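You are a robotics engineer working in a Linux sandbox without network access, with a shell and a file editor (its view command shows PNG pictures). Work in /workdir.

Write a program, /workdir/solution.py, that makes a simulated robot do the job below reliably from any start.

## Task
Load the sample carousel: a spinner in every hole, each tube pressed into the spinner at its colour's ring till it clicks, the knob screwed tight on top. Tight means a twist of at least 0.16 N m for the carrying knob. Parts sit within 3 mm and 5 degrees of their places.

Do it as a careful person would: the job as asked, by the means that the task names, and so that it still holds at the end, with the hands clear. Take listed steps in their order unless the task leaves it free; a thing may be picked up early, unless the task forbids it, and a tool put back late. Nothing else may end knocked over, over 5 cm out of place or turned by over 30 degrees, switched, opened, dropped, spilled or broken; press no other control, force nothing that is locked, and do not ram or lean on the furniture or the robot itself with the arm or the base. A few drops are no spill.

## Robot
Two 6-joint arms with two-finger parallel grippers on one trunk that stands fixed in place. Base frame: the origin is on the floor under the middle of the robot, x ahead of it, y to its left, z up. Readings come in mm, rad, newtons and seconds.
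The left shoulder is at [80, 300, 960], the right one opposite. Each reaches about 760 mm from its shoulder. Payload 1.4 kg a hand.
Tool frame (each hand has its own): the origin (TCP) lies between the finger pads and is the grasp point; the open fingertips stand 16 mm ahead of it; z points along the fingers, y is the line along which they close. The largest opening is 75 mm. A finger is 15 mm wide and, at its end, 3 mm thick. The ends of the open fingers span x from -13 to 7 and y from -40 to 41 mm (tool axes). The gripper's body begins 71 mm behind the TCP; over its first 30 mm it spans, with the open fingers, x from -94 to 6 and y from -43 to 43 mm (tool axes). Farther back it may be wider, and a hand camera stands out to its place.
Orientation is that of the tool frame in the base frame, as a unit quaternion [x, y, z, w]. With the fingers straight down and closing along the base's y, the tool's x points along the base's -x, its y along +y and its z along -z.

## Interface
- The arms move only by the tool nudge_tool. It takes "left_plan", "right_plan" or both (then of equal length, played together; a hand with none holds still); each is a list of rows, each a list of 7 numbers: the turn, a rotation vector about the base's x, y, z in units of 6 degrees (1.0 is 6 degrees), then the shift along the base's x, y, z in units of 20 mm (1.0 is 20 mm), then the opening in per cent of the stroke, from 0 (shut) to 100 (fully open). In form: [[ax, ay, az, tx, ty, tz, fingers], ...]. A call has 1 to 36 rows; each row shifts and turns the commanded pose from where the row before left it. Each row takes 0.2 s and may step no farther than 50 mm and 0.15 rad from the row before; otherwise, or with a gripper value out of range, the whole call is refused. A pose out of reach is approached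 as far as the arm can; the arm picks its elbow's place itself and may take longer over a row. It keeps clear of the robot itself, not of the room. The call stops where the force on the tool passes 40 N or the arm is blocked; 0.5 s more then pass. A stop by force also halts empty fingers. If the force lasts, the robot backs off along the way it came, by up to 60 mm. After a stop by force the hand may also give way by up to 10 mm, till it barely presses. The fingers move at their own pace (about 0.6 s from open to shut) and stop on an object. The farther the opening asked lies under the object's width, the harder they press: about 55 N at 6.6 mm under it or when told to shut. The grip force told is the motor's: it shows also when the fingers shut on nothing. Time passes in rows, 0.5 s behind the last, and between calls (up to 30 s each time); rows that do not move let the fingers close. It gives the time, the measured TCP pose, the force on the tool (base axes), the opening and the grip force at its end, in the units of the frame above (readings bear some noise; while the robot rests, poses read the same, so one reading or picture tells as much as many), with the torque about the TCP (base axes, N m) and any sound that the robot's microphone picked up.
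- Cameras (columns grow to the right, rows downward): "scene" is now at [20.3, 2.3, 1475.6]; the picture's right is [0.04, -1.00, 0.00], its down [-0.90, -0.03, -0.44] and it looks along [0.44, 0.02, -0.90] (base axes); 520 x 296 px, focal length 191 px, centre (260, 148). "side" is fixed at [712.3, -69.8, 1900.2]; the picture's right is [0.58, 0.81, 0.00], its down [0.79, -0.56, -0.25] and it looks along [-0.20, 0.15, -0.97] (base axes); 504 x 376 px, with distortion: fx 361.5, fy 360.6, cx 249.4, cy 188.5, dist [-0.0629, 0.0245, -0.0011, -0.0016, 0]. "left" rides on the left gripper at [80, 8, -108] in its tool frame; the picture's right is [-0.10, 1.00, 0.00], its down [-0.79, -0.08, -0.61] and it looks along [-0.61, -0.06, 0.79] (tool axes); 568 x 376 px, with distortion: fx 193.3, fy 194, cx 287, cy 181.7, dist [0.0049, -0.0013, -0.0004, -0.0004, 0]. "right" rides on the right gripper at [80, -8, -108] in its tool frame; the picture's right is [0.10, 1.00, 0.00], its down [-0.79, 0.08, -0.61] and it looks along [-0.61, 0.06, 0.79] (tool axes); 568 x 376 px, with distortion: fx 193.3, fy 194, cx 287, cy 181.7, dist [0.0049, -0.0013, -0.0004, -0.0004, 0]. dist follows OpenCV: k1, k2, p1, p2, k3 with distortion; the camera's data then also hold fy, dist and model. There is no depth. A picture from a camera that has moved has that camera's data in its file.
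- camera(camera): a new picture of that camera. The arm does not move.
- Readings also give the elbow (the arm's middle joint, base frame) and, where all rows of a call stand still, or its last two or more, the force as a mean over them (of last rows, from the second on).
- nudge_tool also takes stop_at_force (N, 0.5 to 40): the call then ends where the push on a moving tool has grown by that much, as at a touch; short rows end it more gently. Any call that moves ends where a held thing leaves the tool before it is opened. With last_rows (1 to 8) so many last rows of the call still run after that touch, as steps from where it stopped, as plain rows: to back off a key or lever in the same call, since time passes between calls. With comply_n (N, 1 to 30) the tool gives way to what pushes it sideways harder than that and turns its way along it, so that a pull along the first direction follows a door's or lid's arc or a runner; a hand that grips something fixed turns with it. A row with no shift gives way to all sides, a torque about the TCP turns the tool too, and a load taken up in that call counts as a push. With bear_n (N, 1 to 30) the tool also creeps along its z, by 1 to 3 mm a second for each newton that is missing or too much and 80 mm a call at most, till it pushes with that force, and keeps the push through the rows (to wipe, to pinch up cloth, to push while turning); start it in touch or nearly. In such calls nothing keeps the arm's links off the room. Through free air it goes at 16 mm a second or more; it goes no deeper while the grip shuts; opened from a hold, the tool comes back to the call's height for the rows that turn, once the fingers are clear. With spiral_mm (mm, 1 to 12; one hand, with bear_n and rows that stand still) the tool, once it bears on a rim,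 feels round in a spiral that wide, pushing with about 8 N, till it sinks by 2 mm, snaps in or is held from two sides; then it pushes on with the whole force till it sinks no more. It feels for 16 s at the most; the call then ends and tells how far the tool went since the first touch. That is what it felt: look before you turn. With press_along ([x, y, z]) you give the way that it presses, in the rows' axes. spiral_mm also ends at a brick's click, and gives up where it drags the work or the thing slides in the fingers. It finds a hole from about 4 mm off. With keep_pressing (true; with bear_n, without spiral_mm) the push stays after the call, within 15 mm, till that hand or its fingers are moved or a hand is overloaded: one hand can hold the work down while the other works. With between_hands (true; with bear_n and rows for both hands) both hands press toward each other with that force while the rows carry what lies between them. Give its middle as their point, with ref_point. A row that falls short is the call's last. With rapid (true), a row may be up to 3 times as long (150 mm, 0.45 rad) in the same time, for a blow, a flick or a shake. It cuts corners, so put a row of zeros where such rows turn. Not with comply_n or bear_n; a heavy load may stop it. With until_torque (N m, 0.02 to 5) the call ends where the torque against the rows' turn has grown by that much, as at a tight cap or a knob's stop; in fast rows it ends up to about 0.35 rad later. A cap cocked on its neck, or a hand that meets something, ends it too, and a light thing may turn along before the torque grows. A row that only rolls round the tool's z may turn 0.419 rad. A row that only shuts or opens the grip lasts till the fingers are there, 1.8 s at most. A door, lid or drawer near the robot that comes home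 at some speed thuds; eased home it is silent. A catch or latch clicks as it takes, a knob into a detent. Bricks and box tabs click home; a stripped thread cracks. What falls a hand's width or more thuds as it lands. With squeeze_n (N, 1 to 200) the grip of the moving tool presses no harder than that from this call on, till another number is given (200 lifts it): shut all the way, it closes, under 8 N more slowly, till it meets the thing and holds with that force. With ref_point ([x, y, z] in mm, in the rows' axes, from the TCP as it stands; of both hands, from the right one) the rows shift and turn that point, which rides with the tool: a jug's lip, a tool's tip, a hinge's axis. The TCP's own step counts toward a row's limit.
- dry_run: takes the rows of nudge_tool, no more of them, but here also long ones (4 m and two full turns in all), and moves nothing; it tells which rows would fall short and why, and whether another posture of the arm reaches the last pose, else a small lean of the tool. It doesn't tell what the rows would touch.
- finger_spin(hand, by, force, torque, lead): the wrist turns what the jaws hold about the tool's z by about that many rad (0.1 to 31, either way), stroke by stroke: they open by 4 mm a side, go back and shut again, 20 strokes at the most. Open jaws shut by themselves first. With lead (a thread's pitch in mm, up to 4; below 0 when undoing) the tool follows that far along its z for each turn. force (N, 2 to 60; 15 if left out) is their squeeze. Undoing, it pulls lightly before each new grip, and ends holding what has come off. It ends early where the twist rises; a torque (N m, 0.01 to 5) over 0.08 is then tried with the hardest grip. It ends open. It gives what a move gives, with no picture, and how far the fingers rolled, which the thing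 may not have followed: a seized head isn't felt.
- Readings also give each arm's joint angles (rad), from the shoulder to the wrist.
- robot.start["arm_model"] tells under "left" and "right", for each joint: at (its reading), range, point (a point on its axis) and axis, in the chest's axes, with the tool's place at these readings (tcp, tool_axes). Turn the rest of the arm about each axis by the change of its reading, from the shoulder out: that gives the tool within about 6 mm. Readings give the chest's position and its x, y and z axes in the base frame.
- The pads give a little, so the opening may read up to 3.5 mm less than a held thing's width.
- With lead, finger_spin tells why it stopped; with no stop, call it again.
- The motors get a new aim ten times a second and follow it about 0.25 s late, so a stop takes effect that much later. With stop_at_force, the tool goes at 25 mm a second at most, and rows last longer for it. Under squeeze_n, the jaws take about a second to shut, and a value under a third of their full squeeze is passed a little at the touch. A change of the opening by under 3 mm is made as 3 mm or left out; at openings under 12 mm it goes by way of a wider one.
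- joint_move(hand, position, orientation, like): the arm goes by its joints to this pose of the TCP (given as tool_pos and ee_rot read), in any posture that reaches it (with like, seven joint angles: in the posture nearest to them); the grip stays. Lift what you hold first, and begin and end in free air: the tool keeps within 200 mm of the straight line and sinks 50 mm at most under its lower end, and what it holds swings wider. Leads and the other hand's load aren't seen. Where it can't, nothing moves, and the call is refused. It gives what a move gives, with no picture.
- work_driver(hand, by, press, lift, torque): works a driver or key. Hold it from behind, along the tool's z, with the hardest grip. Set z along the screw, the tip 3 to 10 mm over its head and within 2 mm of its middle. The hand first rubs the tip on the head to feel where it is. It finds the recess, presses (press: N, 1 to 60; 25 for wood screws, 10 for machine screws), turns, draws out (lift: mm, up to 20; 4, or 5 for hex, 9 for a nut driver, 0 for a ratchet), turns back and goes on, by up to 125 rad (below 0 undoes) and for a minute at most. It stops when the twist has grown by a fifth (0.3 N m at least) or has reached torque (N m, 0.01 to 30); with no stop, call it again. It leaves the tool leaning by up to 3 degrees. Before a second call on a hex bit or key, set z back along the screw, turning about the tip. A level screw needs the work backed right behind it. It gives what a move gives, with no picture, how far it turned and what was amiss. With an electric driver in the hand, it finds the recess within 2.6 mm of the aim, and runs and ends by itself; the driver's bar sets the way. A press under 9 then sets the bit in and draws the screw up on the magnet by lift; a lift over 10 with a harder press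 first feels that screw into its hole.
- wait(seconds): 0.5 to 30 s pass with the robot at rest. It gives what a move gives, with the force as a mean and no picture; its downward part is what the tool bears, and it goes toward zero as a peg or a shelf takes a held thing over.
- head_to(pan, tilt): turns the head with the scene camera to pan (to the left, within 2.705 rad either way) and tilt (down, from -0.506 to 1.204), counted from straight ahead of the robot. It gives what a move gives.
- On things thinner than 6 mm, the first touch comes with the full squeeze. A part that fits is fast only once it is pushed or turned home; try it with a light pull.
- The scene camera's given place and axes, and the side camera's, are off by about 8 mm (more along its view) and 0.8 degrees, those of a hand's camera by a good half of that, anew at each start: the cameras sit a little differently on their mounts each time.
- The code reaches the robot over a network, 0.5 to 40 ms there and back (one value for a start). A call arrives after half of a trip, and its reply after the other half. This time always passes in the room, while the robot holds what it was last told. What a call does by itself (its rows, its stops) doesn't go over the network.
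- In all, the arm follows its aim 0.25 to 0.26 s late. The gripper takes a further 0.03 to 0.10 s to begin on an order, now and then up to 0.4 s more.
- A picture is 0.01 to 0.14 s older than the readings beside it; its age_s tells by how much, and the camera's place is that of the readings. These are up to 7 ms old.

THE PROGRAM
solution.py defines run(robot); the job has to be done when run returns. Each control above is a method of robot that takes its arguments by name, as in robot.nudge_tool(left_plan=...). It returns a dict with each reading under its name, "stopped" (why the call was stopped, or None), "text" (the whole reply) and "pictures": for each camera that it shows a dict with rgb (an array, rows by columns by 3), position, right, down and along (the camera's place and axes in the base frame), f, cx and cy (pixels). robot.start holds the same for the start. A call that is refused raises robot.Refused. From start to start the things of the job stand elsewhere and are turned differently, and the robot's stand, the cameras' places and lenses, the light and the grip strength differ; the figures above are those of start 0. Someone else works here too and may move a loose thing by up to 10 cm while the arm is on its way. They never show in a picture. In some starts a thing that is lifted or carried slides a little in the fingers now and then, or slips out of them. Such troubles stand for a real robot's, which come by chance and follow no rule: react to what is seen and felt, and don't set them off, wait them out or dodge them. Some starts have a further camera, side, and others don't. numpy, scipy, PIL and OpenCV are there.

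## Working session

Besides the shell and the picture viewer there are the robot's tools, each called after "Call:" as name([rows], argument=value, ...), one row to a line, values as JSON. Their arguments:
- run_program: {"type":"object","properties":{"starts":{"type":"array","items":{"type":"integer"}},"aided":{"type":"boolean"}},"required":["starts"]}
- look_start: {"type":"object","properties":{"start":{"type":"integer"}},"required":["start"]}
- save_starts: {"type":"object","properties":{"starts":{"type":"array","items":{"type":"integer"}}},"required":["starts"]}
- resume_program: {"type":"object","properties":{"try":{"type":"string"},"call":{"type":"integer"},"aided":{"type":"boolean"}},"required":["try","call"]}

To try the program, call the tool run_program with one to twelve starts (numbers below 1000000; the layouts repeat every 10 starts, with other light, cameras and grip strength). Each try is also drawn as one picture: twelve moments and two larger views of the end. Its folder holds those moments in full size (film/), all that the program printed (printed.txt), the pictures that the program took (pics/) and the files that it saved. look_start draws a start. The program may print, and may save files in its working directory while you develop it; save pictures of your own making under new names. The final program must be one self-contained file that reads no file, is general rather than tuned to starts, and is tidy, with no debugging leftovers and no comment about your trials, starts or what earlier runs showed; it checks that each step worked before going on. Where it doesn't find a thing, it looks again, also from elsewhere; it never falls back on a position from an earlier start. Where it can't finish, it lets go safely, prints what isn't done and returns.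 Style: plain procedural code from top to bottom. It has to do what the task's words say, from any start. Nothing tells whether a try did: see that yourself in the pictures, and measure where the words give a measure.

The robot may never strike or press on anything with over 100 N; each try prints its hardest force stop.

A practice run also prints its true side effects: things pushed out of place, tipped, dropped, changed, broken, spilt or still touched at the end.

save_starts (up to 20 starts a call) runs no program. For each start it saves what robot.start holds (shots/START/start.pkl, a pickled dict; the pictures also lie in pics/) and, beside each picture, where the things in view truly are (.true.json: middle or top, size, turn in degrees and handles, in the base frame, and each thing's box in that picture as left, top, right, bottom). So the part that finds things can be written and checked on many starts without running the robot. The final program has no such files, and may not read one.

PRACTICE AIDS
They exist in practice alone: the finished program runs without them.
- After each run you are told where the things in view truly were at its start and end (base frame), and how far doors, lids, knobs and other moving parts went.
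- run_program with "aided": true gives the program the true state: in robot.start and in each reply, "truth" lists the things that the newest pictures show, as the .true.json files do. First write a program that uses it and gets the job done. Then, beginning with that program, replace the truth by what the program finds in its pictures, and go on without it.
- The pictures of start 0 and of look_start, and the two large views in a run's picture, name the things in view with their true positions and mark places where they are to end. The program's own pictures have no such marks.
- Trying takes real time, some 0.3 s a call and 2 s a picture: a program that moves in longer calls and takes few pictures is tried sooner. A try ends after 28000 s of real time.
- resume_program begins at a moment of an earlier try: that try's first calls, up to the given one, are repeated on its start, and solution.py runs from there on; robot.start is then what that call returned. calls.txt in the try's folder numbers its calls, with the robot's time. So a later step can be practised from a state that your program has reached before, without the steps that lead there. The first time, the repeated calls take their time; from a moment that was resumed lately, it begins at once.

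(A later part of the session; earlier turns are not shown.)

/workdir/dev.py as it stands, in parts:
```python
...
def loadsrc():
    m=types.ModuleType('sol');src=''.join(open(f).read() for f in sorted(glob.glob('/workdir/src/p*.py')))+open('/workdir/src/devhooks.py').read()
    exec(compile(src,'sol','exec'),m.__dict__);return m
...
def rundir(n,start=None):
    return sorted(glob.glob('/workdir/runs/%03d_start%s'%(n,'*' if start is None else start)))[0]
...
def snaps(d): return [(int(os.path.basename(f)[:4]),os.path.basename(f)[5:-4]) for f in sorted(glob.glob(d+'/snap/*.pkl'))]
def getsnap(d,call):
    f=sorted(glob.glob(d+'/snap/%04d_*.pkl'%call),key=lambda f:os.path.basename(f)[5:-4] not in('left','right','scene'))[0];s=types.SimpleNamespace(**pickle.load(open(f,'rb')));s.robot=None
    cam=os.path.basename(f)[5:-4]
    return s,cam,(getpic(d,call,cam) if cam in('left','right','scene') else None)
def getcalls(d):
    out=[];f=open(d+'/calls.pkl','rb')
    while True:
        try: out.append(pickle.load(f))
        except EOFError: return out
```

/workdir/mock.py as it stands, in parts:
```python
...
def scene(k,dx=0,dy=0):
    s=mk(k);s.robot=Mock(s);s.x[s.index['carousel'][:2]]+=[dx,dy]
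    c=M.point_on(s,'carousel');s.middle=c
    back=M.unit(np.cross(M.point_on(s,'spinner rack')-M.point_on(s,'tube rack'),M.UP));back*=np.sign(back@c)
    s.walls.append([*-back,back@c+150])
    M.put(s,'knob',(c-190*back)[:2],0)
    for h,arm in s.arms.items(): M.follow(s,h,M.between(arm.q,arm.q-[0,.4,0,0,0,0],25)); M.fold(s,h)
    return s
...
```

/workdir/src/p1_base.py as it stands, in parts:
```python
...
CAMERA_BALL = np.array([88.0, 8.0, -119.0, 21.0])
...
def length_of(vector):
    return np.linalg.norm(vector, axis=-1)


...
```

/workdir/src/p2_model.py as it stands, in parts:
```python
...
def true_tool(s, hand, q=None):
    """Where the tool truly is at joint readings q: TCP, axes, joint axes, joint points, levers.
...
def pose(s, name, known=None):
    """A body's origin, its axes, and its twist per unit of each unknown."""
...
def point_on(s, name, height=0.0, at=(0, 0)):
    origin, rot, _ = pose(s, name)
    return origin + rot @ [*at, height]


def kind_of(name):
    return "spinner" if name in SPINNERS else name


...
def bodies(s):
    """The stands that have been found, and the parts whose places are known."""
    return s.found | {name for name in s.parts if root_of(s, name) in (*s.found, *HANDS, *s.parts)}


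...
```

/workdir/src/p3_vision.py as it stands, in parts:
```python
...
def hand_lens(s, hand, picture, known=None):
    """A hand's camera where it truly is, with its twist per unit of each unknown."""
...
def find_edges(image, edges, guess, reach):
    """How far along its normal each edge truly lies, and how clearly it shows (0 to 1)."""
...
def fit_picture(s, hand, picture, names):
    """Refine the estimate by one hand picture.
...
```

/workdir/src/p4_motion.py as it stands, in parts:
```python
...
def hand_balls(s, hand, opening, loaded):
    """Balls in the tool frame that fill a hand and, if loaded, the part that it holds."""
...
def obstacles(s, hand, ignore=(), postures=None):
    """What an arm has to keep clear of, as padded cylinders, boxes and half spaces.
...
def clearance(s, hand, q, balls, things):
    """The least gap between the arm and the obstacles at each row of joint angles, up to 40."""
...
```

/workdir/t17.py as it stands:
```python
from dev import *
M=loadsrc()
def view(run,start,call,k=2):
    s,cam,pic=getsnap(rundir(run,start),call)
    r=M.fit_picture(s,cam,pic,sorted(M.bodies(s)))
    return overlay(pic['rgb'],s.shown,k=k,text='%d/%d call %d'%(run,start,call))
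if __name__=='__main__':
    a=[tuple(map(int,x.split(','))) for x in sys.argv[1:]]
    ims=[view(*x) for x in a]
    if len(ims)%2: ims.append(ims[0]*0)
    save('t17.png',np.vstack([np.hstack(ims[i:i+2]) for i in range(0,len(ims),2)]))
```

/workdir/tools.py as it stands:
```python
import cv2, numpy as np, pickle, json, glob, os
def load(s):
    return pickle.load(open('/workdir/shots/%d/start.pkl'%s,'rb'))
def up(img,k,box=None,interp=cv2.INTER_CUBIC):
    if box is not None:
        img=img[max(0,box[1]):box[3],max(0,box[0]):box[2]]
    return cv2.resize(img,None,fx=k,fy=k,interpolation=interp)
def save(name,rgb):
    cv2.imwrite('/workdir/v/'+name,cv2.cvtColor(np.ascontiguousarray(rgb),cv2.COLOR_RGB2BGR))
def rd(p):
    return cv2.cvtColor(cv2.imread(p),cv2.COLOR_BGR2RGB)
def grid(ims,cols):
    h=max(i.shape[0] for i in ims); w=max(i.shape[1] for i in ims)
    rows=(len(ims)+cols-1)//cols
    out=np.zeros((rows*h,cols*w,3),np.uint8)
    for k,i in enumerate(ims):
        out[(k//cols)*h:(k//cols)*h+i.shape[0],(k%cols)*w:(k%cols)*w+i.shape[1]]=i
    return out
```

View /workdir/v/t22.png

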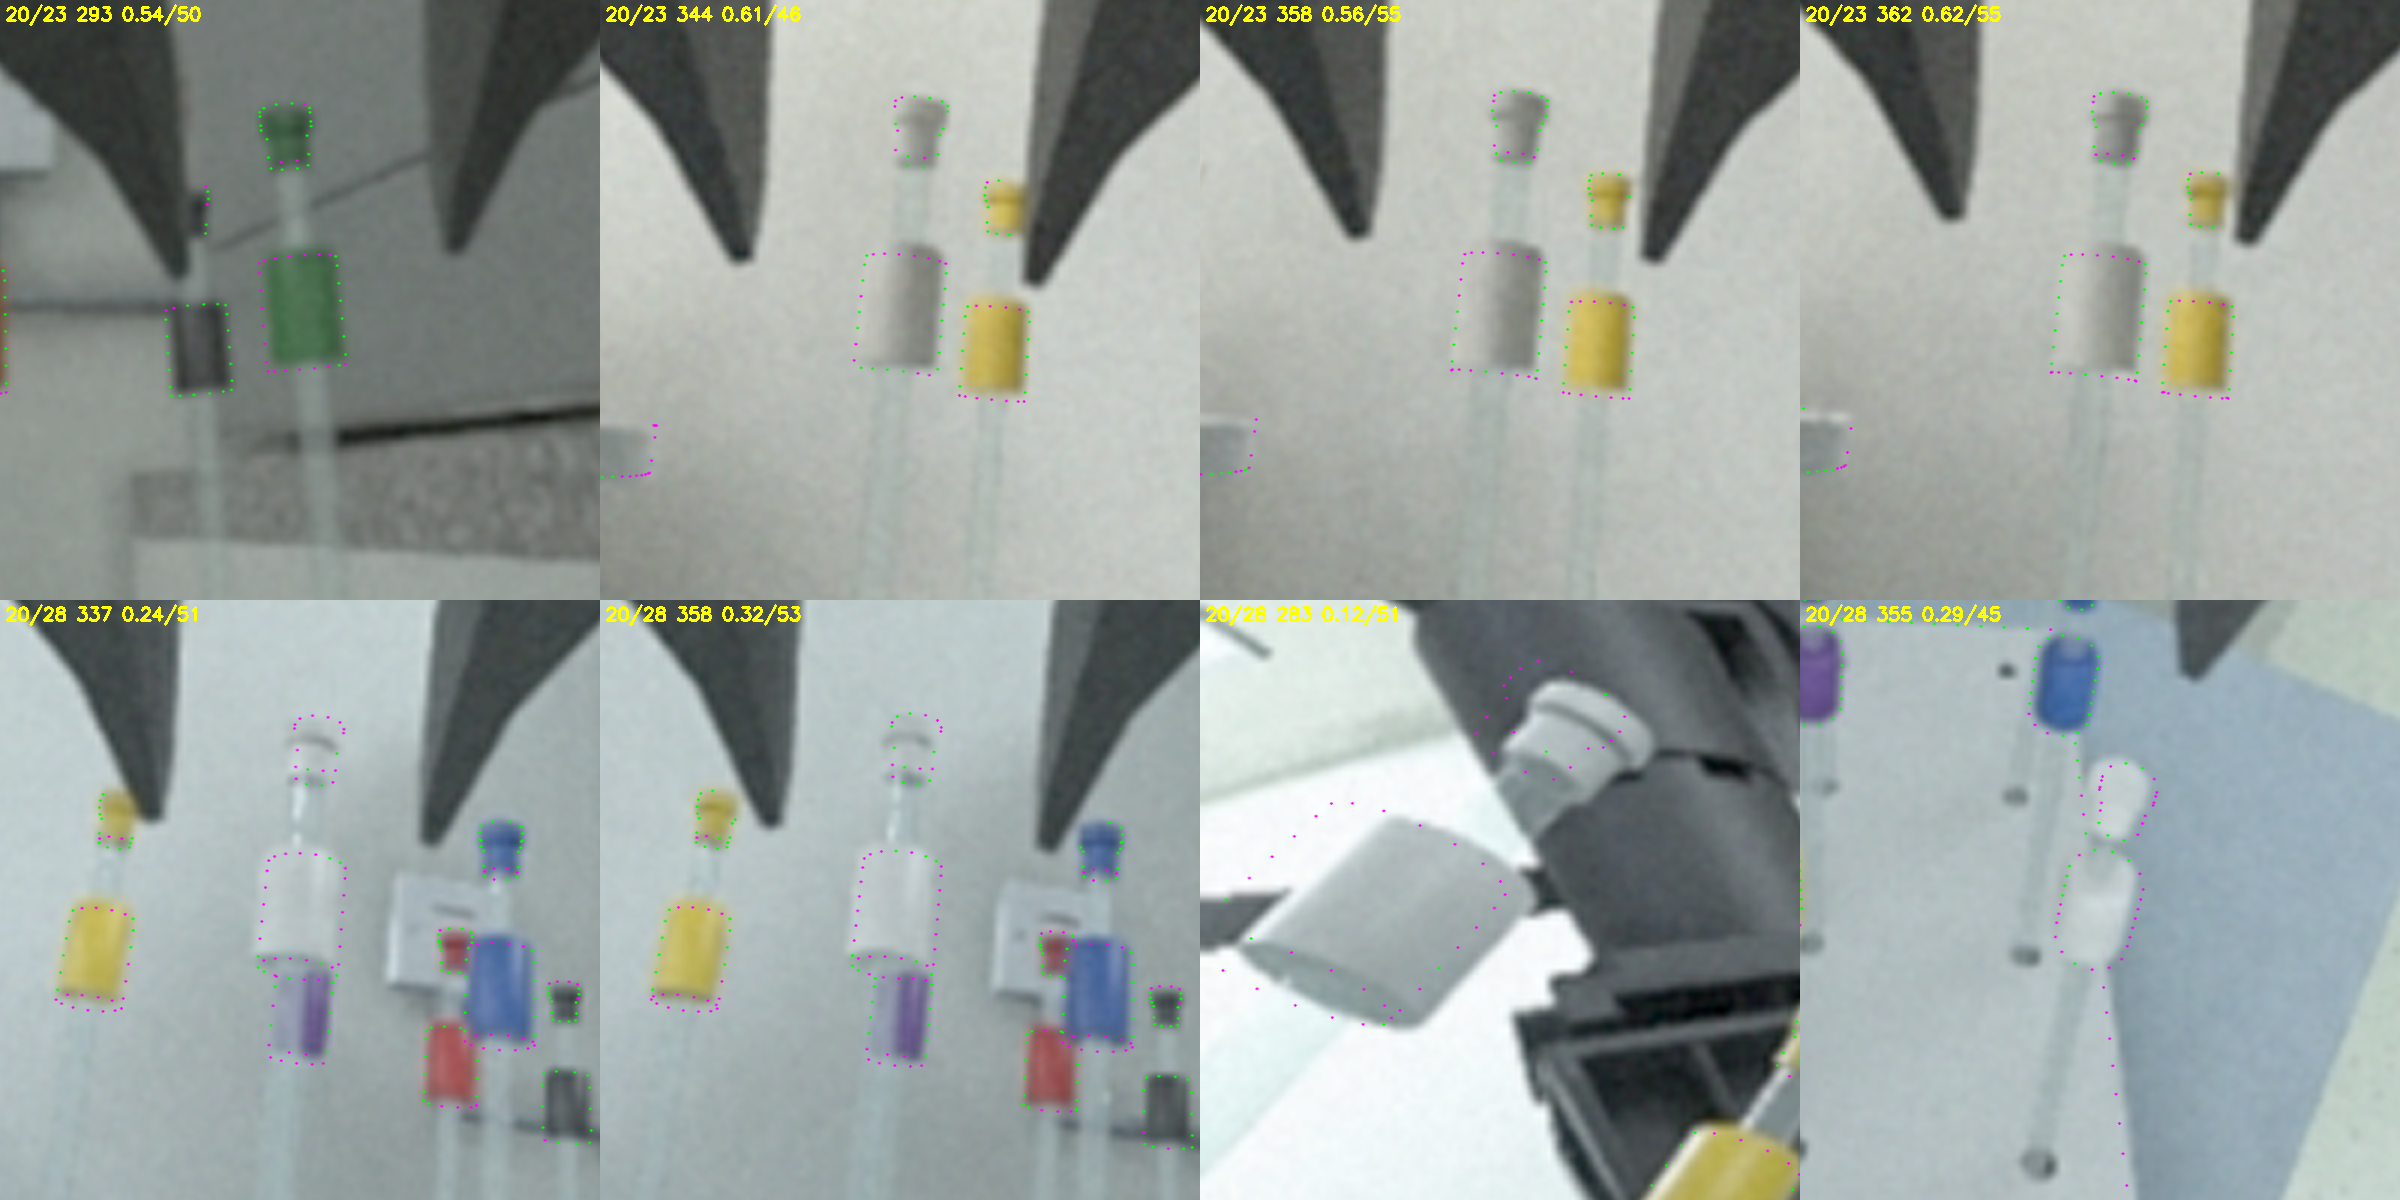

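View /workdir/v/t17.png

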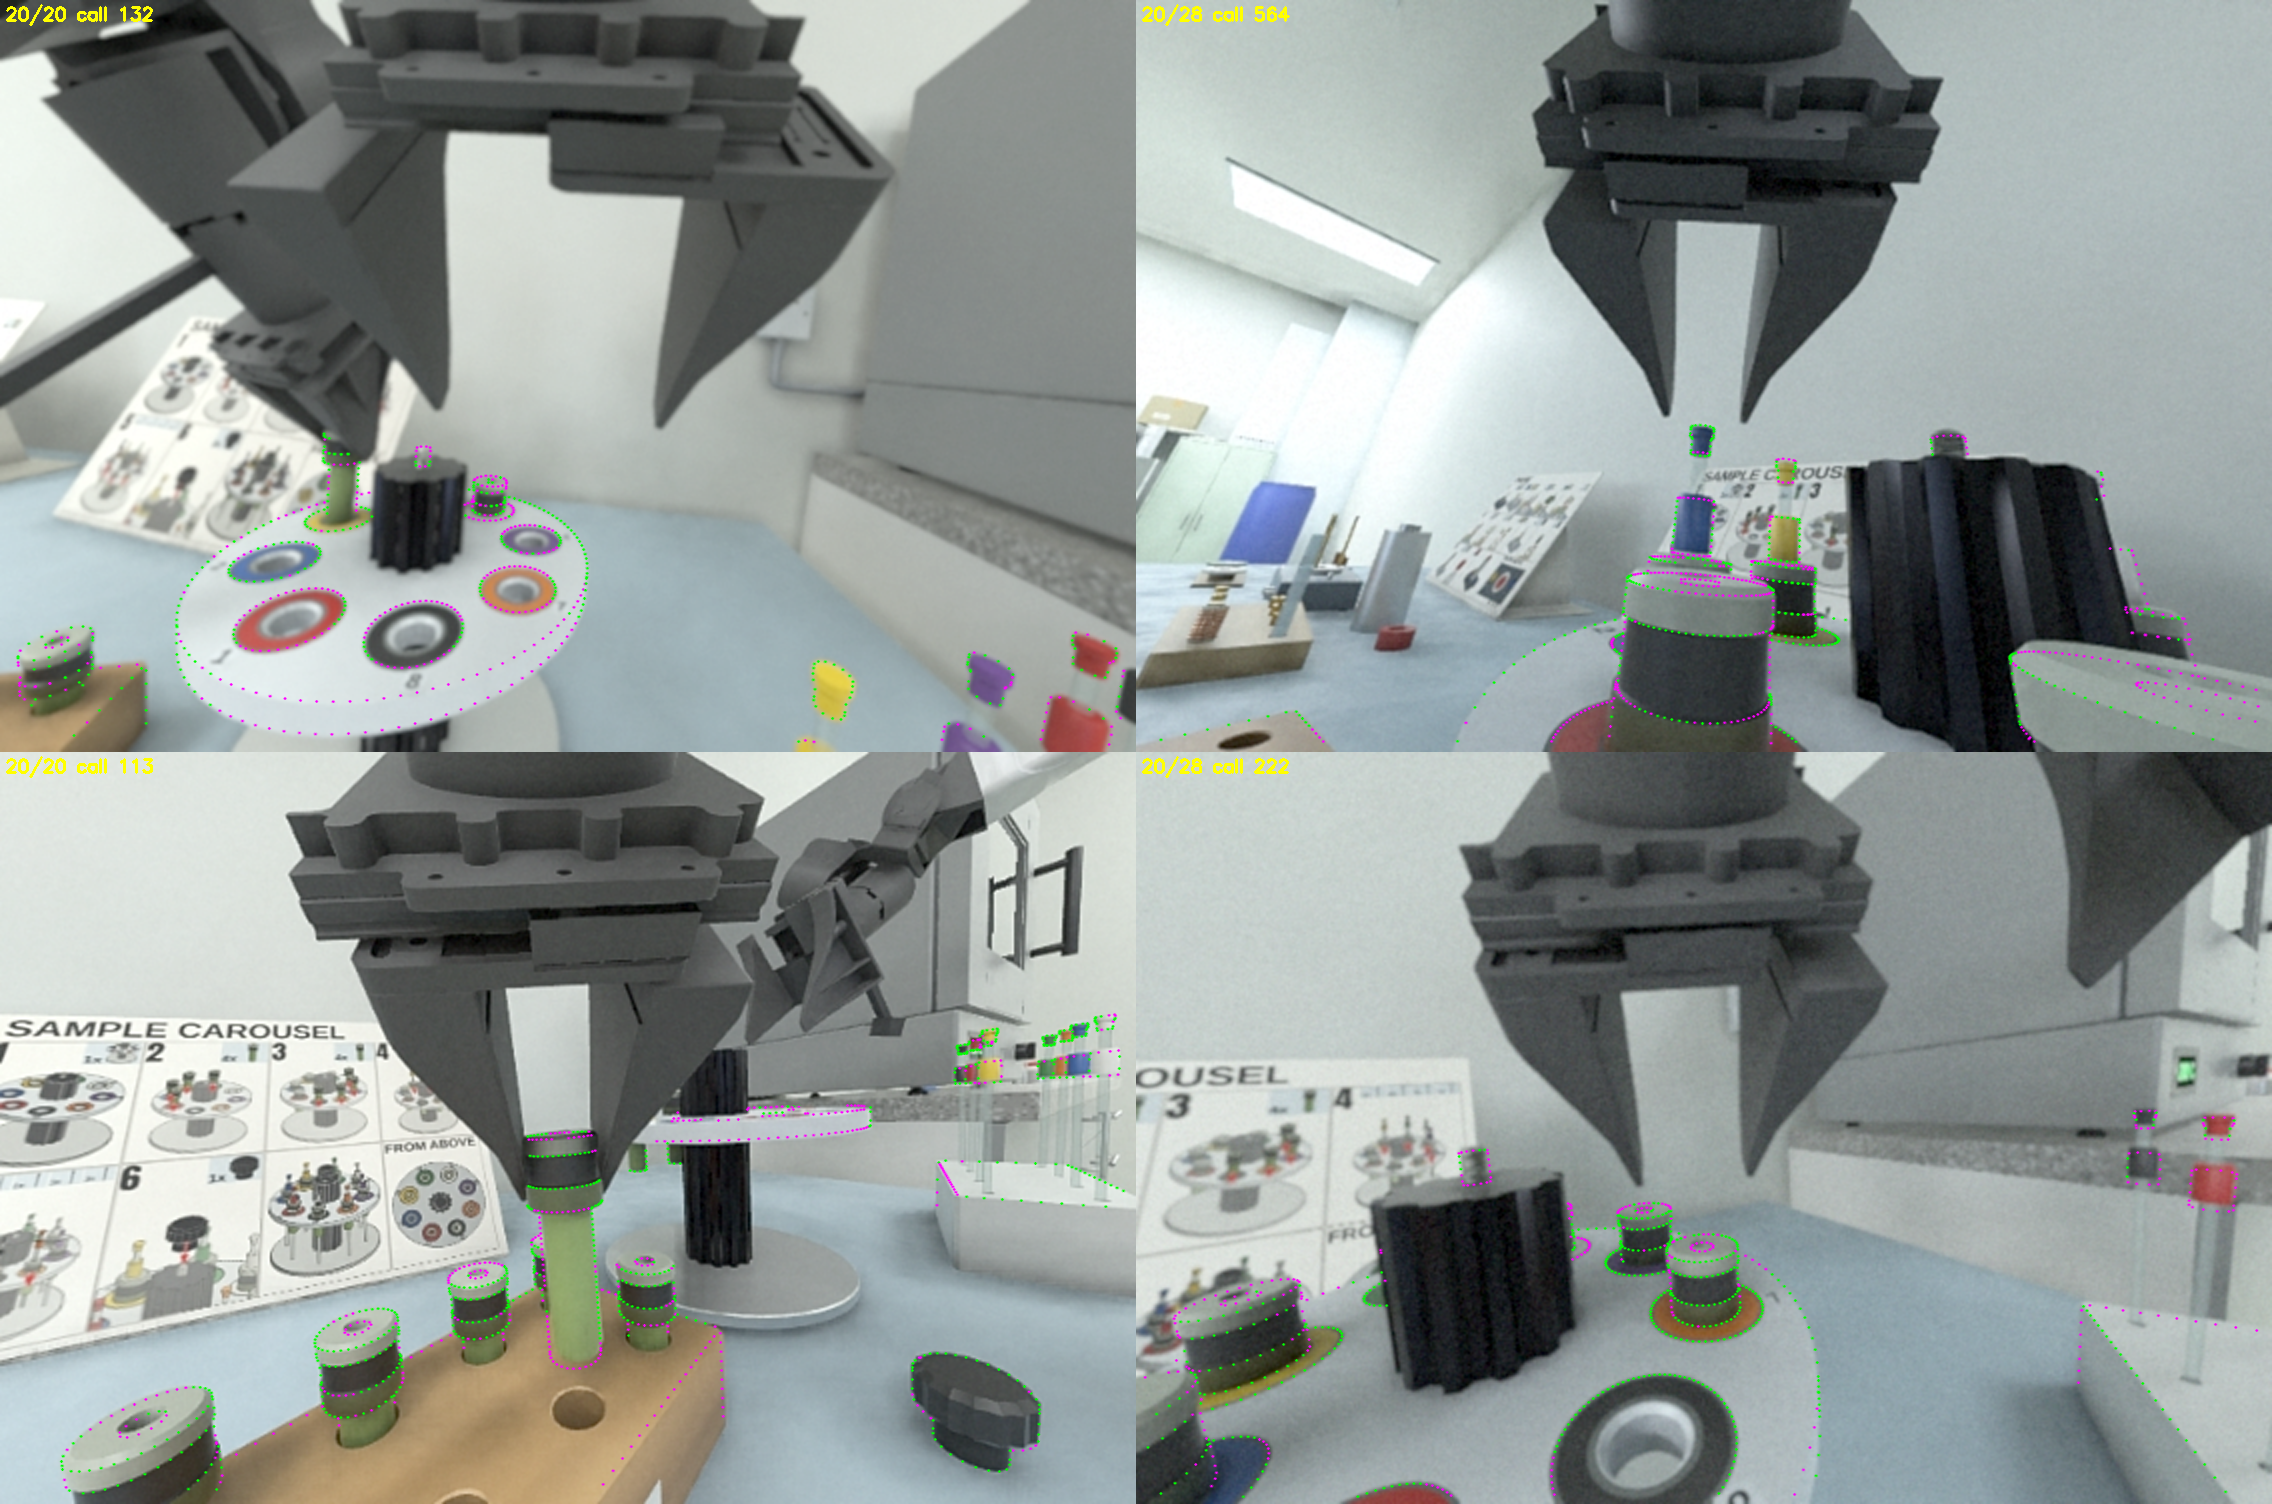

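```bash
cd /workdir; cat > t23.py <<'E'
"shape residuals"
from dev import *
import collections
M=loadsrc()
run=int(sys.argv[1]);step=int(sys.argv[2])
acc=collections.defaultdict(list)
for d in sorted(glob.glob('runs/%03d_start*'%run)):
    S=[(c,t) for c,t in snaps(d) if t in('left','right')]
    for c,t in S[::step]:
        s,cam,pic=getsnap(d,c)
        if not all(n in s.parts for n in M.TUBES) or c<45: continue
        r=M.fit_picture(s,cam,pic,sorted(M.bodies(s)))
        if s.shown is None: continue
        e,rest,ok=s.shown
        img=cv2.GaussianBlur(pic['rgb'].astype('f4'),(0,0),.6)
        off,clear=M.find_edges(img,e,np.zeros(len(rest)),3.)
        lens=M.hand_lens(s,cam,pic)
        for n in set(e.owners):
            if r[n][0]<.4 or n=='white tube': continue
            o,R,_=M.pose(s,n);i=np.nonzero((e.owners==n)&(clear>.3)&(M.length_of(e.points-lens.at)<260))[0]
            kind='tube' if n in M.TUBES else M.kind_of(n)
            if kind=='tube': kind+=' '+('rack' if s.parts[n].on=='tube rack' else 'hand' if s.parts[n].on in M.HANDS else 'car')
            if n in M.BLOCKS: continue
            for k in i:
                p=(e.points[k]-o)@R;pull=e.rows[k,3:6]@R;c0=np.zeros(2)
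                if n=='carousel' and abs(p[2]-136.02)<.01: c0=min(M.HOLES,key=lambda h:np.linalg.norm(h-p[:2]))
                rad=np.linalg.norm(p[:2]-c0);side=abs(e.tangents[k]@R[:,2])>.9
                acc[kind,'side' if side else round(p[2],2),round(rad,1)].append((pull[:2]@(p[:2]-c0)/rad,pull[2],off[k],clear[k]))
for key in sorted(acc,key=str):
    a=np.array(acc[key]);x=np.zeros(2)
    if len(a)<60: continue
    for sc in(2,1,1,.7,.7):
        w=a[:,3]/(1+((a[:,2]-a[:,:2]@x)/sc)**2)**2;x=np.linalg.solve((a[:,:2].T*w)@a[:,:2]+np.eye(2),(a[:,:2].T*w)@a[:,2])
    print(key,len(a),'dr %.2f dz %.2f'%tuple(x))
E
python t23.py 20 2
```

```text
('spinner', 'side', np.float64(11.9)) 82 dr -0.51 dz 0.00
('spinner', 'side', np.float64(12.0)) 1992 dr -0.41 dz 0.01
('spinner', 'side', np.float64(12.1)) 92 dr -0.41 dz -0.00
('spinner', 'side', np.float64(12.2)) 90 dr -0.12 dz -0.00
('spinner', 'side', np.float64(12.3)) 1463 dr -0.11 dz 0.00
('spinner', 'side', np.float64(12.4)) 121 dr -0.06 dz -0.00
('spinner', 'side', np.float64(12.5)) 1270 dr 0.00 dz -0.01
('spinner', 'side', np.float64(12.6)) 66 dr 0.07 dz -0.01
('spinner', 'side', np.float64(8.5)) 75 dr -0.61 dz 0.01
('spinner', 'side', np.float64(8.6)) 346 dr -0.31 dz 0.00
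('spinner', 'side', np.float64(8.7)) 2080 dr -0.24 dz -0.02
('spinner', 'side', np.float64(8.8)) 296 dr -0.28 dz -0.00
('spinner', 'side', np.float64(8.9)) 105 dr -0.18 dz -0.01
('spinner', np.float64(51.91), np.float64(12.3)) 64 dr -0.24 dz -0.83
('spinner', np.float64(51.92), np.float64(12.3)) 78 dr -0.36 dz -0.62
('spinner', np.float64(51.93), np.float64(12.3)) 108 dr -0.67 dz -0.84
('spinner', np.float64(51.94), np.float64(12.3)) 166 dr -0.41 dz -0.80
('spinner', np.float64(51.95), np.float64(12.3)) 142 dr -0.52 dz -0.67
('spinner', np.float64(51.96), np.float64(12.3)) 168 dr -0.36 dz -0.53
('spinner', np.float64(51.97), np.float64(12.3)) 195 dr -0.50 dz -0.76
('spinner', np.float64(51.98), np.float64(12.3)) 266 dr -0.61 dz -0.91
('spinner', np.float64(51.99), np.float64(12.3)) 367 dr -0.62 dz -0.86
('spinner', np.float64(52.0), np.float64(12.3)) 787 dr -0.31 dz -0.54
('spinner', np.float64(52.01), np.float64(12.3)) 443 dr -0.37 dz -0.63
('spinner', np.float64(52.02), np.float64(12.3)) 153 dr -0.42 dz -0.65
('spinner', np.float64(58.91), np.float64(12.0)) 68 dr 0.42 dz 0.11
('spinner', np.float64(58.92), np.float64(12.0)) 69 dr 0.24 dz 0.28
('spinner', np.float64(58.93), np.float64(12.0)) 124 dr 0.26 dz 0.07
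('spinner', np.float64(58.93), np.float64(12.3)) 110 dr -0.27 dz 0.05
('spinner', np.float64(58.94), np.float64(12.0)) 197 dr 0.41 dz 0.10
('spinner', np.float64(58.94), np.float64(12.3)) 122 dr -0.00 dz 0.08
('spinner', np.float64(58.95), np.float64(12.0)) 136 dr 0.05 dz 0.02
('spinner', np.float64(58.95), np.float64(12.3)) 76 dr -0.17 dz 0.06
('spinner', np.float64(58.96), np.float64(12.0)) 190 dr 0.22 dz 0.06
('spinner', np.float64(58.96), np.float64(12.3)) 134 dr -0.23 dz 0.10
('spinner', np.float64(58.97), np.float64(12.0)) 277 dr 0.13 dz 0.02
('spinner', np.float64(58.97), np.float64(12.3)) 143 dr -0.17 dz 0.08
('spinner', np.float64(58.98), np.float64(12.0)) 384 dr 0.27 dz 0.07
('spinner', np.float64(58.98), np.float64(12.1)) 60 dr 0.33 dz 0.07
('spinner', np.float64(58.98), np.float64(12.3)) 209 dr -0.08 dz 0.05
('spinner', np.float64(58.99), np.float64(12.0)) 487 dr 0.29 dz 0.05
('spinner', np.float64(58.99), np.float64(12.3)) 204 dr -0.13 dz 0.06
('spinner', np.float64(59.0), np.float64(12.0)) 1463 dr 0.35 dz 0.22
('spinner', np.float64(59.0), np.float64(12.3)) 455 dr 0.01 dz 0.05
('spinner', np.float64(59.01), np.float64(12.0)) 586 dr 0.31 dz 0.14
('spinner', np.float64(59.01), np.float64(12.3)) 246 dr 0.06 dz 0.09
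('spinner', np.float64(59.02), np.float64(12.0)) 209 dr 0.13 dz 0.06
('spinner', np.float64(59.02), np.float64(12.3)) 87 dr -0.12 dz 0.04
('spinner', np.float64(59.03), np.float64(12.0)) 66 dr 0.29 dz 0.06
('spinner', np.float64(68.91), np.float64(12.5)) 62 dr -0.07 dz 0.05
('spinner', np.float64(68.92), np.float64(12.5)) 68 dr -0.01 dz -0.01
('spinner', np.float64(68.93), np.float64(12.0)) 85 dr 0.91 dz 0.02
('spinner', np.float64(68.93), np.float64(12.5)) 112 dr -0.07 dz 0.04
('spinner', np.float64(68.94), np.float64(12.0)) 64 dr 0.35 dz 0.04
('spinner', np.float64(68.94), np.float64(12.5)) 180 dr -0.03 dz 0.02
('spinner', np.float64(68.95), np.float64(12.5)) 140 dr 0.04 dz 0.03
('spinner', np.float64(68.96), np.float64(12.0)) 112 dr 0.05 dz 0.06
('spinner', np.float64(68.96), np.float64(12.5)) 253 dr -0.04 dz -0.01
('spinner', np.float64(68.97), np.float64(12.5)) 277 dr -0.08 dz -0.03
('spinner', np.float64(68.98), np.float64(12.0)) 101 dr 0.16 dz -0.04
('spinner', np.float64(68.98), np.float64(12.5)) 447 dr -0.20 dz -0.04
('spinner', np.float64(68.99), np.float64(12.0)) 67 dr 0.03 dz -0.03
('spinner', np.float64(68.99), np.float64(12.5)) 501 dr -0.17 dz -0.07
('spinner', np.float64(69.0), np.float64(12.0)) 78 dr 0.38 dz 0.06
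('spinner', np.float64(69.0), np.float64(12.5)) 1842 dr -0.17 dz -0.03
('spinner', np.float64(69.01), np.float64(12.0)) 154 dr 0.39 dz -0.02
('spinner', np.float64(69.01), np.float64(12.5)) 732 dr -0.16 dz 0.01
('spinner', np.float64(69.02), np.float64(12.5)) 251 dr -0.02 dz 0.05
('spinner', np.float64(69.03), np.float64(12.5)) 68 dr -0.18 dz -0.07
('spinner', np.float64(69.04), np.float64(12.5)) 67 dr -0.00 dz 0.10
('spinner', np.float64(69.06), np.float64(12.5)) 82 dr -0.13 dz 0.07
('spinner', np.float64(73.89), np.float64(12.5)) 70 dr -0.41 dz -0.10
('spinner', np.float64(73.9), np.float64(12.5)) 94 dr -0.19 dz 0.13
('spinner', np.float64(73.91), np.float64(12.5)) 104 dr -0.51 dz 0.03
('spinner', np.float64(73.92), np.float64(12.5)) 108 dr -0.67 dz 0.37
('spinner', np.float64(73.93), np.float64(12.5)) 161 dr -0.67 dz 0.34
('spinner', np.float64(73.94), np.float64(12.5)) 293 dr 0.01 dz 0.19
('spinner', np.float64(73.95), np.float64(12.5)) 238 dr 0.16 dz 0.00
('spinner', np.float64(73.96), np.float64(12.5)) 403 dr 0.11 dz 0.02
('spinner', np.float64(73.97), np.float64(12.5)) 441 dr 0.15 dz -0.02
('spinner', np.float64(73.98), np.float64(12.5)) 742 dr 0.16 dz -0.09
('spinner', np.float64(73.98), np.float64(12.6)) 66 dr 0.40 dz 0.46
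('spinner', np.float64(73.98), np.float64(4.0)) 64 dr -0.21 dz 0.88
('spinner', np.float64(73.99), np.float64(12.5)) 868 dr 0.16 dz -0.01
('spinner', np.float64(73.99), np.float64(4.0)) 131 dr -0.13 dz 0.95
('spinner', np.float64(74.0), np.float64(12.5)) 3167 dr 0.12 dz -0.13
('spinner', np.float64(74.0), np.float64(4.0)) 185 dr -0.27 dz 0.95
('spinner', np.float64(74.01), np.float64(12.5)) 1312 dr 0.22 dz 0.02
('spinner', np.float64(74.01), np.float64(4.0)) 215 dr -0.17 dz 0.97
('spinner', np.float64(74.02), np.float64(12.5)) 510 dr 0.21 dz 0.04
('spinner', np.float64(74.02), np.float64(4.0)) 862 dr -0.23 dz 1.02
('spinner', np.float64(74.03), np.float64(12.5)) 113 dr 0.30 dz 0.07
('spinner', np.float64(74.03), np.float64(4.0)) 353 dr -0.16 dz 1.13
('spinner', np.float64(74.04), np.float64(12.5)) 107 dr 0.31 dz 0.05
('spinner', np.float64(74.04), np.float64(4.0)) 125 dr -0.12 dz 1.13
('spinner', np.float64(74.05), np.float64(12.5)) 93 dr 0.06 dz -0.16
('spinner', np.float64(74.06), np.float64(12.5)) 127 dr 0.00 dz -0.01
('tube car', 'side', np.float64(3.2)) 535 dr 0.06 dz -0.00
('tube car', 'side', np.float64(4.0)) 464 dr 0.05 dz -0.01
('tube car', 'side', np.float64(6.0)) 1224 dr -0.29 dz 0.02
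('tube car', np.float64(140.99), np.float64(6.0)) 127 dr -0.52 dz 0.02
('tube car', np.float64(141.0), np.float64(6.0)) 331 dr -0.53 dz 0.09
('tube car', np.float64(141.01), np.float64(6.0)) 113 dr -0.32 dz 0.38
('tube car', np.float64(156.99), np.float64(6.0)) 122 dr -0.51 dz 0.30
('tube car', np.float64(157.0), np.float64(6.0)) 456 dr -0.39 dz 0.17
('tube car', np.float64(157.01), np.float64(6.0)) 120 dr -0.11 dz 0.28
('tube car', np.float64(157.02), np.float64(6.0)) 63 dr -0.44 dz 0.49
('tube car', np.float64(171.99), np.float64(3.2)) 106 dr -0.28 dz -0.87
('tube car', np.float64(172.0), np.float64(3.2)) 296 dr -0.60 dz -0.94
('tube car', np.float64(177.99), np.float64(4.0)) 66 dr 0.04 dz -0.54
('tube car', np.float64(178.0), np.float64(4.0)) 180 dr -0.02 dz -0.68
('tube car', np.float64(180.99), np.float64(4.0)) 107 dr -0.06 dz -0.89
('tube car', np.float64(181.0), np.float64(4.0)) 341 dr 0.05 dz -1.06
('tube car', np.float64(181.01), np.float64(4.0)) 74 dr -0.04 dz -0.44
('tube rack', 'side', np.float64(3.1)) 79 dr -0.06 dz -0.00
('tube rack', 'side', np.float64(3.2)) 297 dr 0.07 dz -0.01
('tube rack', 'side', np.float64(3.3)) 79 dr 0.09 dz -0.00
('tube rack', 'side', np.float64(3.9)) 80 dr -0.04 dz -0.00
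('tube rack', 'side', np.float64(4.0)) 278 dr 0.03 dz -0.00
('tube rack', 'side', np.float64(4.1)) 78 dr 0.14 dz -0.00
('tube rack', 'side', np.float64(5.9)) 174 dr -0.63 dz -0.00
('tube rack', 'side', np.float64(6.0)) 861 dr -0.40 dz -0.01
('tube rack', 'side', np.float64(6.1)) 181 dr -0.17 dz 0.00
('tube rack', np.float64(140.99), np.float64(6.0)) 82 dr -0.24 dz 0.30
('tube rack', np.float64(141.0), np.float64(6.0)) 70 dr -0.30 dz 0.72
('tube rack', np.float64(141.01), np.float64(6.0)) 96 dr -0.60 dz 0.53
('tube rack', np.float64(156.99), np.float64(6.0)) 74 dr -0.52 dz 0.63
('tube rack', np.float64(157.0), np.float64(6.0)) 79 dr -0.39 dz 0.46
('tube rack', np.float64(157.01), np.float64(6.0)) 94 dr -0.45 dz 0.51
('tube rack', np.float64(171.99), np.float64(3.2)) 62 dr 0.21 dz -0.07
('tube rack', np.float64(172.01), np.float64(3.2)) 65 dr -0.08 dz -0.00
('tube rack', np.float64(181.01), np.float64(4.0)) 66 dr 0.15 dz 0.10
(np.str_('carousel'), 'side', np.float64(104.0)) 465 dr -0.00 dz 0.00
(np.str_('carousel'), 'side', np.float64(4.0)) 928 dr -0.02 dz 0.00
(np.str_('carousel'), np.float64(123.96), np.float64(104.0)) 145 dr -0.37 dz -0.53
(np.str_('carousel'), np.float64(123.97), np.float64(104.0)) 168 dr -0.30 dz -0.57
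(np.str_('carousel'), np.float64(123.98), np.float64(104.0)) 190 dr -0.28 dz -0.46
(np.str_('carousel'), np.float64(123.99), np.float64(104.0)) 329 dr -0.19 dz -0.49
(np.str_('carousel'), np.float64(124.0), np.float64(104.0)) 783 dr -0.14 dz -0.37
(np.str_('carousel'), np.float64(124.01), np.float64(104.0)) 382 dr -0.34 dz -0.55
(np.str_('carousel'), np.float64(124.02), np.float64(104.0)) 100 dr -0.14 dz -0.62
(np.str_('carousel'), np.float64(124.04), np.float64(104.0)) 67 dr -0.20 dz -0.66
(np.str_('carousel'), np.float64(135.94), np.float64(104.0)) 95 dr -0.30 dz -0.13
(np.str_('carousel'), np.float64(135.96), np.float64(104.0)) 159 dr -0.09 dz -0.19
(np.str_('carousel'), np.float64(135.97), np.float64(104.0)) 326 dr 0.05 dz -0.19
(np.str_('carousel'), np.float64(135.98), np.float64(104.0)) 275 dr 0.02 dz -0.10
(np.str_('carousel'), np.float64(135.99), np.float64(104.0)) 425 dr 0.01 dz -0.11
(np.str_('carousel'), np.float64(136.0), np.float64(104.0)) 1190 dr 0.02 dz -0.06
(np.str_('carousel'), np.float64(136.01), np.float64(104.0)) 393 dr -0.10 dz -0.14
(np.str_('carousel'), np.float64(136.01), np.float64(20.0)) 1349 dr 0.13 dz 0.02
(np.str_('carousel'), np.float64(136.02), np.float64(19.9)) 69 dr -0.27 dz 0.26
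(np.str_('carousel'), np.float64(136.02), np.float64(20.0)) 5638 dr 0.14 dz 0.00
(np.str_('carousel'), np.float64(136.02), np.float64(20.1)) 72 dr 0.27 dz -0.14
(np.str_('carousel'), np.float64(136.03), np.float64(20.0)) 1799 dr 0.11 dz -0.02
(np.str_('carousel'), np.float64(136.04), np.float64(104.0)) 154 dr -0.23 dz -0.17
(np.str_('carousel'), np.float64(136.06), np.float64(104.0)) 113 dr 0.10 dz 0.00
(np.str_('carousel'), np.float64(188.0), np.float64(4.0)) 276 dr -0.08 dz 0.06
(np.str_('carousel'), np.float64(198.0), np.float64(4.0)) 268 dr -0.15 dz 0.33
(np.str_('carousel'), np.float64(198.01), np.float64(4.0)) 64 dr -0.00 dz 0.13
(np.str_('knob'), 'side', np.float64(10.8)) 98 dr -0.12 dz 0.00
```

```bash
cd /workdir; python - <<'E'
import json,glob
f=sorted(glob.glob('shots/0/**/*scene.true.json',recursive=True))[0]
for t in json.load(open(f)):
    if any(k in t['name'] for k in('tube','spinner 1','knob','rack','carousel')): print({k:v for k,v in t.items() if k!='box'})
E
```

```text
Traceback (most recent call last):
  File "<stdin>", line 4, in <module>
  File "<stdin>", line 4, in <genexpr>
TypeError: string indices must be integers, not 'str'
```

```bash
cd /workdir; python - <<'E'
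import json,glob
f=sorted(glob.glob('shots/0/**/*scene.true.json',recursive=True))[0]
j=json.load(open(f));j=[v for v in j.values() if isinstance(v,list)][0]
for t in j:
    print(str({k:v for k,v in t.items() if k!='box'})[:150])
E
```

```text
{'name': 'sample carousel', 'centre': [583.0, 21.0, 839.0], 'size': [208.0, 208.0, 198.0], 'yaw': -91.0, 'tilt': 0, 'foot_top_z': [740.0, 938.0]}
{'name': 'carousel spinner', 'centre': [498.0, 190.0, 783.0], 'size': [25.0, 25.0, 74.0], 'yaw': 16.0, 'tilt': 0, 'foot_top_z': [746.0, 820.0]}
{'name': 'carousel spinner', 'centre': [484.0, 238.0, 783.0], 'size': [25.0, 25.0, 74.0], 'yaw': 41.0, 'tilt': 0, 'foot_top_z': [746.0, 820.0]}
{'name': 'carousel spinner', 'centre': [470.0, 286.0, 783.0], 'size': [25.0, 25.0, 74.0], 'yaw': 66.0, 'tilt': 0, 'foot_top_z': [746.0, 820.0]}
{'name': 'carousel spinner', 'centre': [457.0, 334.0, 783.0], 'size': [25.0, 25.0, 74.0], 'yaw': 91.0, 'tilt': 0, 'foot_top_z': [746.0, 820.0]}
{'name': 'carousel spinner', 'centre': [549.0, 204.0, 783.0], 'size': [25.0, 25.0, 74.0], 'yaw': 116.0, 'tilt': 0, 'foot_top_z': [746.0, 820.0]}
{'name': 'carousel spinner', 'centre': [536.0, 252.0, 783.0], 'size': [25.0, 25.0, 74.0], 'yaw': 141.0, 'tilt': 0, 'foot_top_z': [746.0, 820.0]}
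{'name': 'carousel spinner', 'centre': [522.0, 300.0, 783.0], 'size': [25.0, 25.0, 74.0], 'yaw': 166.0, 'tilt': 0, 'foot_top_z': [746.0, 820.0]}
{'name': 'carousel spinner', 'centre': [509.0, 349.0, 783.0], 'size': [25.0, 25.0, 74.0], 'yaw': -169.0, 'tilt': 0, 'foot_top_z': [746.0, 820.0]}
{'name': 'red-capped tube', 'centre': [479.0, -233.0, 836.0], 'size': [12.0, 12.0, 181.0], 'yaw': 17.0, 'tilt': 1, 'foot_top_z': [746.0, 927.0]}
{'name': 'blue-capped tube', 'centre': [414.0, -200.0, 836.0], 'size': [12.0, 12.0, 181.0], 'yaw': 17.0, 'tilt': 1, 'foot_top_z': [746.0, 927.0]}
{'name': 'yellow-capped tube', 'centre': [451.0, -137.0, 836.0], 'size': [12.0, 12.0, 181.0], 'yaw': 17.0, 'tilt': 1, 'foot_top_z': [746.0, 927.0]}
{'name': 'green-capped tube', 'centre': [441.0, -296.0, 836.0], 'size': [12.0, 12.0, 181.0], 'yaw': 17.0, 'tilt': 1, 'foot_top_z': [746.0, 927.0]}
{'name': 'white-capped tube', 'centre': [400.0, -153.0, 836.0], 'size': [12.0, 12.0, 181.0], 'yaw': 17.0, 'tilt': 1, 'foot_top_z': [746.0, 927.0]}
{'name': 'purple-capped tube', 'centre': [464.0, -185.0, 836.0], 'size': [12.0, 12.0, 181.0], 'yaw': 17.0, 'tilt': 1, 'foot_top_z': [746.0, 927.0]}
{'name': 'orange-capped tube', 'centre': [427.0, -248.0, 836.0], 'size': [12.0, 12.0, 181.0], 'yaw': 17.0, 'tilt': 1, 'foot_top_z': [746.0, 927.0]}
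```

```bash
cd /workdir; grep -h "TEXT" runs/020*/log.txt | grep -v heard | cut -c1-330 | sed 's/^\[[0-9]* [0-9]*s\] //' | sort | uniq -c | sort -rn | head -12; grep -h -B3 -A1 "out of reach" runs/020_start29/log.txt | cut -c1-300 | head -12; python - <<'E'
from dev import *
for st in (28,29):
    for c,n,kw,o in getcalls(rundir(20,st)):
        if 'out of reach' in o['text']: print(st,c,[l for l in o['text'].split('\n') if 'reach' in l])
E
grep -l joint_move runs/01*/calls.pkl runs/020*/calls.pkl
```

```text
      1 TEXT nudge_tool None ["left hand out of reach, approached as far as the arm can: row 2 (row 2: the arm would meet the robot's body; short by 3.0 mm and 0.017 rad)"]
      1 TEXT nudge_tool None ["left hand out of reach, approached as far as the arm can: row 2 (row 2: the arm can't take that pose from this posture; short by 4.0 mm and 0.052 rad)"]
[84 339s] follow left n 4 move [ -0.34   2.67   2.   -13.14   5.07  -0.32] miss [ 0.23 -2.67 -1.88 13.14 -4.95  0.32] mm [  1.44 -32.38  -3.57]
[85 341s] look left carousel:0.10/20 S1:0.60/80 S2:0.81/48 S3:0.67/48 S6:0.51/99 S8:0.67/49 Srack:0.40/102 ROOTS carousel:0.10/20 Srack:0.57/431 
[85 341s] reach miss [-25.57   7.75  19.44]
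[86 342s] TEXT nudge_tool None ["left hand out of reach, approached as far as the arm can: row 2 (row 2: the arm would meet the robot's body; short by 3.0 mm and 0.017 rad)"]
[86 342s] SETBACK load_spinner (4,) the left arm stopped: out of reach 
Traceback (most recent call last):
--
    send(s, hand, [taken_up, *aims, *[aims[-1]] * 3, rest])
    ~~~~^^^^^^^^^^^^^^^^^^^^^^^^^^^^^^^^^^^^^^^^^^^^^^^^^^^
  File "solution.py", line 925, in send
    raise Setback(f"the {hand} arm stopped: {reply['stopped'] or 'out of reach'}")
<run_path>.Setback: the left arm stopped: out of reach
28 813 ["left hand out of reach, approached as far as the arm can: row 2 (row 2: the arm can't take that pose from this posture; short by 4.0 mm and 0.052 rad)"]
29 86 ["left hand out of reach, approached as far as the arm can: row 2 (row 2: the arm would meet the robot's body; short by 3.0 mm and 0.017 rad)"]
runs/013_start0/calls.pkl
runs/013_start6/calls.pkl
runs/014_start0/calls.pkl
runs/014_start6/calls.pkl
runs/020_start20/calls.pkl
runs/020_start21/calls.pkl
runs/020_start23/calls.pkl
runs/020_start26/calls.pkl
runs/020_start28/calls.pkl
runs/020_start29/calls.pkl
```

```bash
cd /workdir; grep -E "^\[(7[6-9]|8[0-9]) " runs/020_start29/log.txt | cut -c1-220; python - <<'E'
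from dev import *
C=getcalls(rundir(20,29))
for c,n,kw,o in C[78:87]:
    if n=='camera': continue
    r=np.array(kw.get('left_plan',[[0]*7]))
    print(c,n,len(r),(r[:,3:6].sum(0)*20).round(1),o['clock'],o['left_tool_pos'],np.round(np.array(o['left_joint angles'])*57.3,1),o['left_ft_force'],o['stopped'])
E
```

```text
[76 316s] follow left n 4 move [ 0.04 -2.14 -4.38  6.44 -0.01  0.01] miss [ 0.07  0.14 -0.14  0.15  0.01 -0.01] mm [ 0.33 -0.34 -0.27]
[77 318s] look right carousel:0.84/263 S4:0.91/11 S5:0.71/42 S7:0.62/8 S8:0.42/12 whiteT:0.25/12 yellowT:0.94/18 ROOTS tube rack:0.67/30 carousel:0.83/305 Srack:0.64/36 
[78 320s] look left carousel:0.81/224 S1:0.58/38 S2:0.68/47 S3:0.80/20 S5:0.40/42 Srack:0.00/9 ROOTS carousel:0.75/266 Srack:0.61/114 
[78 320s] SEATED spinner 5 [(np.float64(0.7142857142857143), np.float64(42.0)), (np.float64(0.40476190476190477), np.float64(42.0))] [-0.15  0.09  0.61 -0.12 -0.08]
[78 320s] PLAN spinner 6 to 4 left cost 0.36 tilt 42.00 depth 39.22
[80 329s] follow left n 16 move [-34.36 -11.81  36.74 -30.62  -1.43  -5.18] miss [-0.02  0.12  0.16 -0.26 -0.   -0.09] mm [-0.32 -0.25 -0.91]
[81 331s] look left S1:0.62/109 S2:0.77/74 S3:0.76/58 S4:0.69/42 S6:0.51/114 S7:0.72/71 S8:0.76/84 Srack:0.59/104 ROOTS Srack:0.66/656 
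[82 334s] follow left n 5 move [ -2.24  13.65  -3.08 -11.39  -1.37  -1.67] miss [ 0.24 -2.65 -2.02 13.05 -5.05  0.18] mm [  2.14 -31.34  -2.81]
[83 336s] look left carousel:0.05/20 S1:0.71/79 S2:0.82/50 S3:0.69/48 S6:0.45/96 S8:0.68/53 Srack:0.41/102 ROOTS carousel:0.05/20 Srack:0.59/435 
[83 336s] reach miss [-25.26   8.27  19.47]
[84 339s] follow left n 4 move [ -0.34   2.67   2.   -13.14   5.07  -0.32] miss [ 0.23 -2.67 -1.88 13.14 -4.95  0.32] mm [  1.44 -32.38  -3.57]
[85 341s] look left carousel:0.10/20 S1:0.60/80 S2:0.81/48 S3:0.67/48 S6:0.51/99 S8:0.67/49 Srack:0.40/102 ROOTS carousel:0.10/20 Srack:0.57/431 
[85 341s] reach miss [-25.57   7.75  19.44]
[86 342s] TEXT nudge_tool None ["left hand out of reach, approached as far as the arm can: row 2 (row 2: the arm would meet the robot's body; short by 3.0 mm and 0.017 rad)"]
[86 342s] SETBACK load_spinner (4,) the left arm stopped: out of reach 
[86 342s] FAILED the left arm stopped: out of reach Traceback (most recent call last):
79 nudge_tool 4 [0. 0. 0.] 211.1 [394.8, 499.7, 930.3] [-26.7   5.5   0.  115.   24.7 104.2  17.9] [1.4, -0.9, -0.2] None
80 nudge_tool 21 [-213.8   77.1  -89.9] 216.0 [181.2, 577.0, 844.6] [-61.1  -6.2   0.  151.9  -6.2 102.8  12.6] [-0.1, -0.5, -0.1] None
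82 nudge_tool 10 [  6.5  34.  -29.9] 218.8 [189.1, 577.1, 810.9] [-63.1   4.8   0.  146.8  -4.5  96.4  11.1] [-0.5, -4.7, 31.8] None
84 nudge_tool 10 [-4.1 -1.9 -3.1] 221.6 [188.6, 577.2, 810.6] [-63.2   4.8   0.  146.9  -4.5  96.5  11.1] [-0.4, -4.0, 35.6] None
86 nudge_tool 10 [-2.8 -1.1 -2.2] 222.7 [188.3, 576.0, 810.5] [-63.2   4.8   0.  146.8  -4.1  96.4  11.2] [1.7, -1.7, 22.4] None
```

```bash
cd /workdir; ls runs/020_start29 runs/020_start29/film; tail -5 runs/020_start29/printed.txt | cut -c1-300; python - <<'E'
from dev import *
M=loadsrc()
d=rundir(20,29)
s,cam,pic=getsnap(d,85)
tcp,rot=M.true_tool(s,'left')[:2];print(tcp,rot, 'cam ball',tcp+rot@M.CAMERA_BALL[:3], 'eye',tcp+rot@s.arms['left'].eye)
print(M.true_tool(s,'left')[3])
balls=M.hand_balls(s,'left',42,False);th=M.obstacles(s,'left',['spinner 6'],[])
print(M.clearance(s,'left',s.arms['left'].q,balls,th))
print(M.pose(s,'spinner rack')[:2],M.point_on(s,'spinner 6',66))
E
```

```text
runs/020_start29:
calls.pkl
calls.txt
film
film.png
friction.pkl
log.txt
pics
printed.txt
snap
solution.py

runs/020_start29/film:
00_0s.png
01_19s.png
02_29s.png
03_43s.png
04_57s.png
05_73s.png
06_88s.png
07_111s.png
08_141s.png
09_167s.png
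10_192s.png
11_223s.png
Not done: the left arm stopped: out of reach
[199.4  570.04 809.35] [[-0.18 -0.97  0.15]
 [-0.82  0.23  0.52]
 [-0.54 -0.03 -0.84]] cam ball [157.87 437.82 861.91] eye [161.05 450.93 855.28]
[[  66.31  300.25  917.95]
 [  75.7   317.91  958.85]
 [  85.55  336.67 1222.03]
 [ 164.31  486.08 1034.72]
 [ 198.31  550.5   993.09]
 [ 188.    539.23  942.34]]
[8.76]
(array([209.42, 638.36, 740.24]), array([[-0.51, -0.86,  0.  ],
       [ 0.86, -0.51,  0.  ],
       [ 0.  ,  0.  ,  1.  ]])) [198.56 603.   812.26]
```

View /workdir/runs/020_start29/film/11_223s.png

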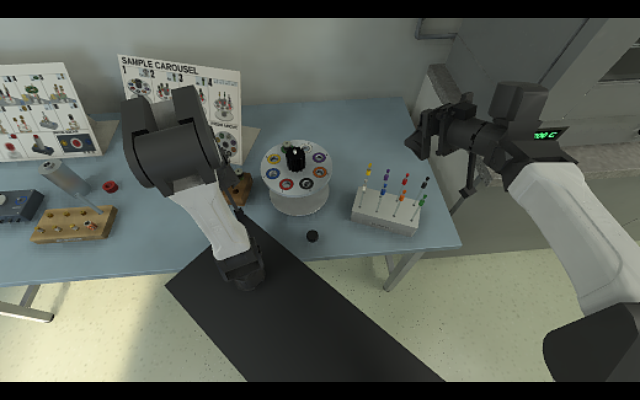

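```bash
cd /workdir; python t17.py 20,29,81 20,29,85; ls runs/020_start29/pics | head -8
```

```text
000_left.json
000_left.png
000_right.json
000_right.png
000_scene.json
000_scene.png
000_side.json
000_side.png
```

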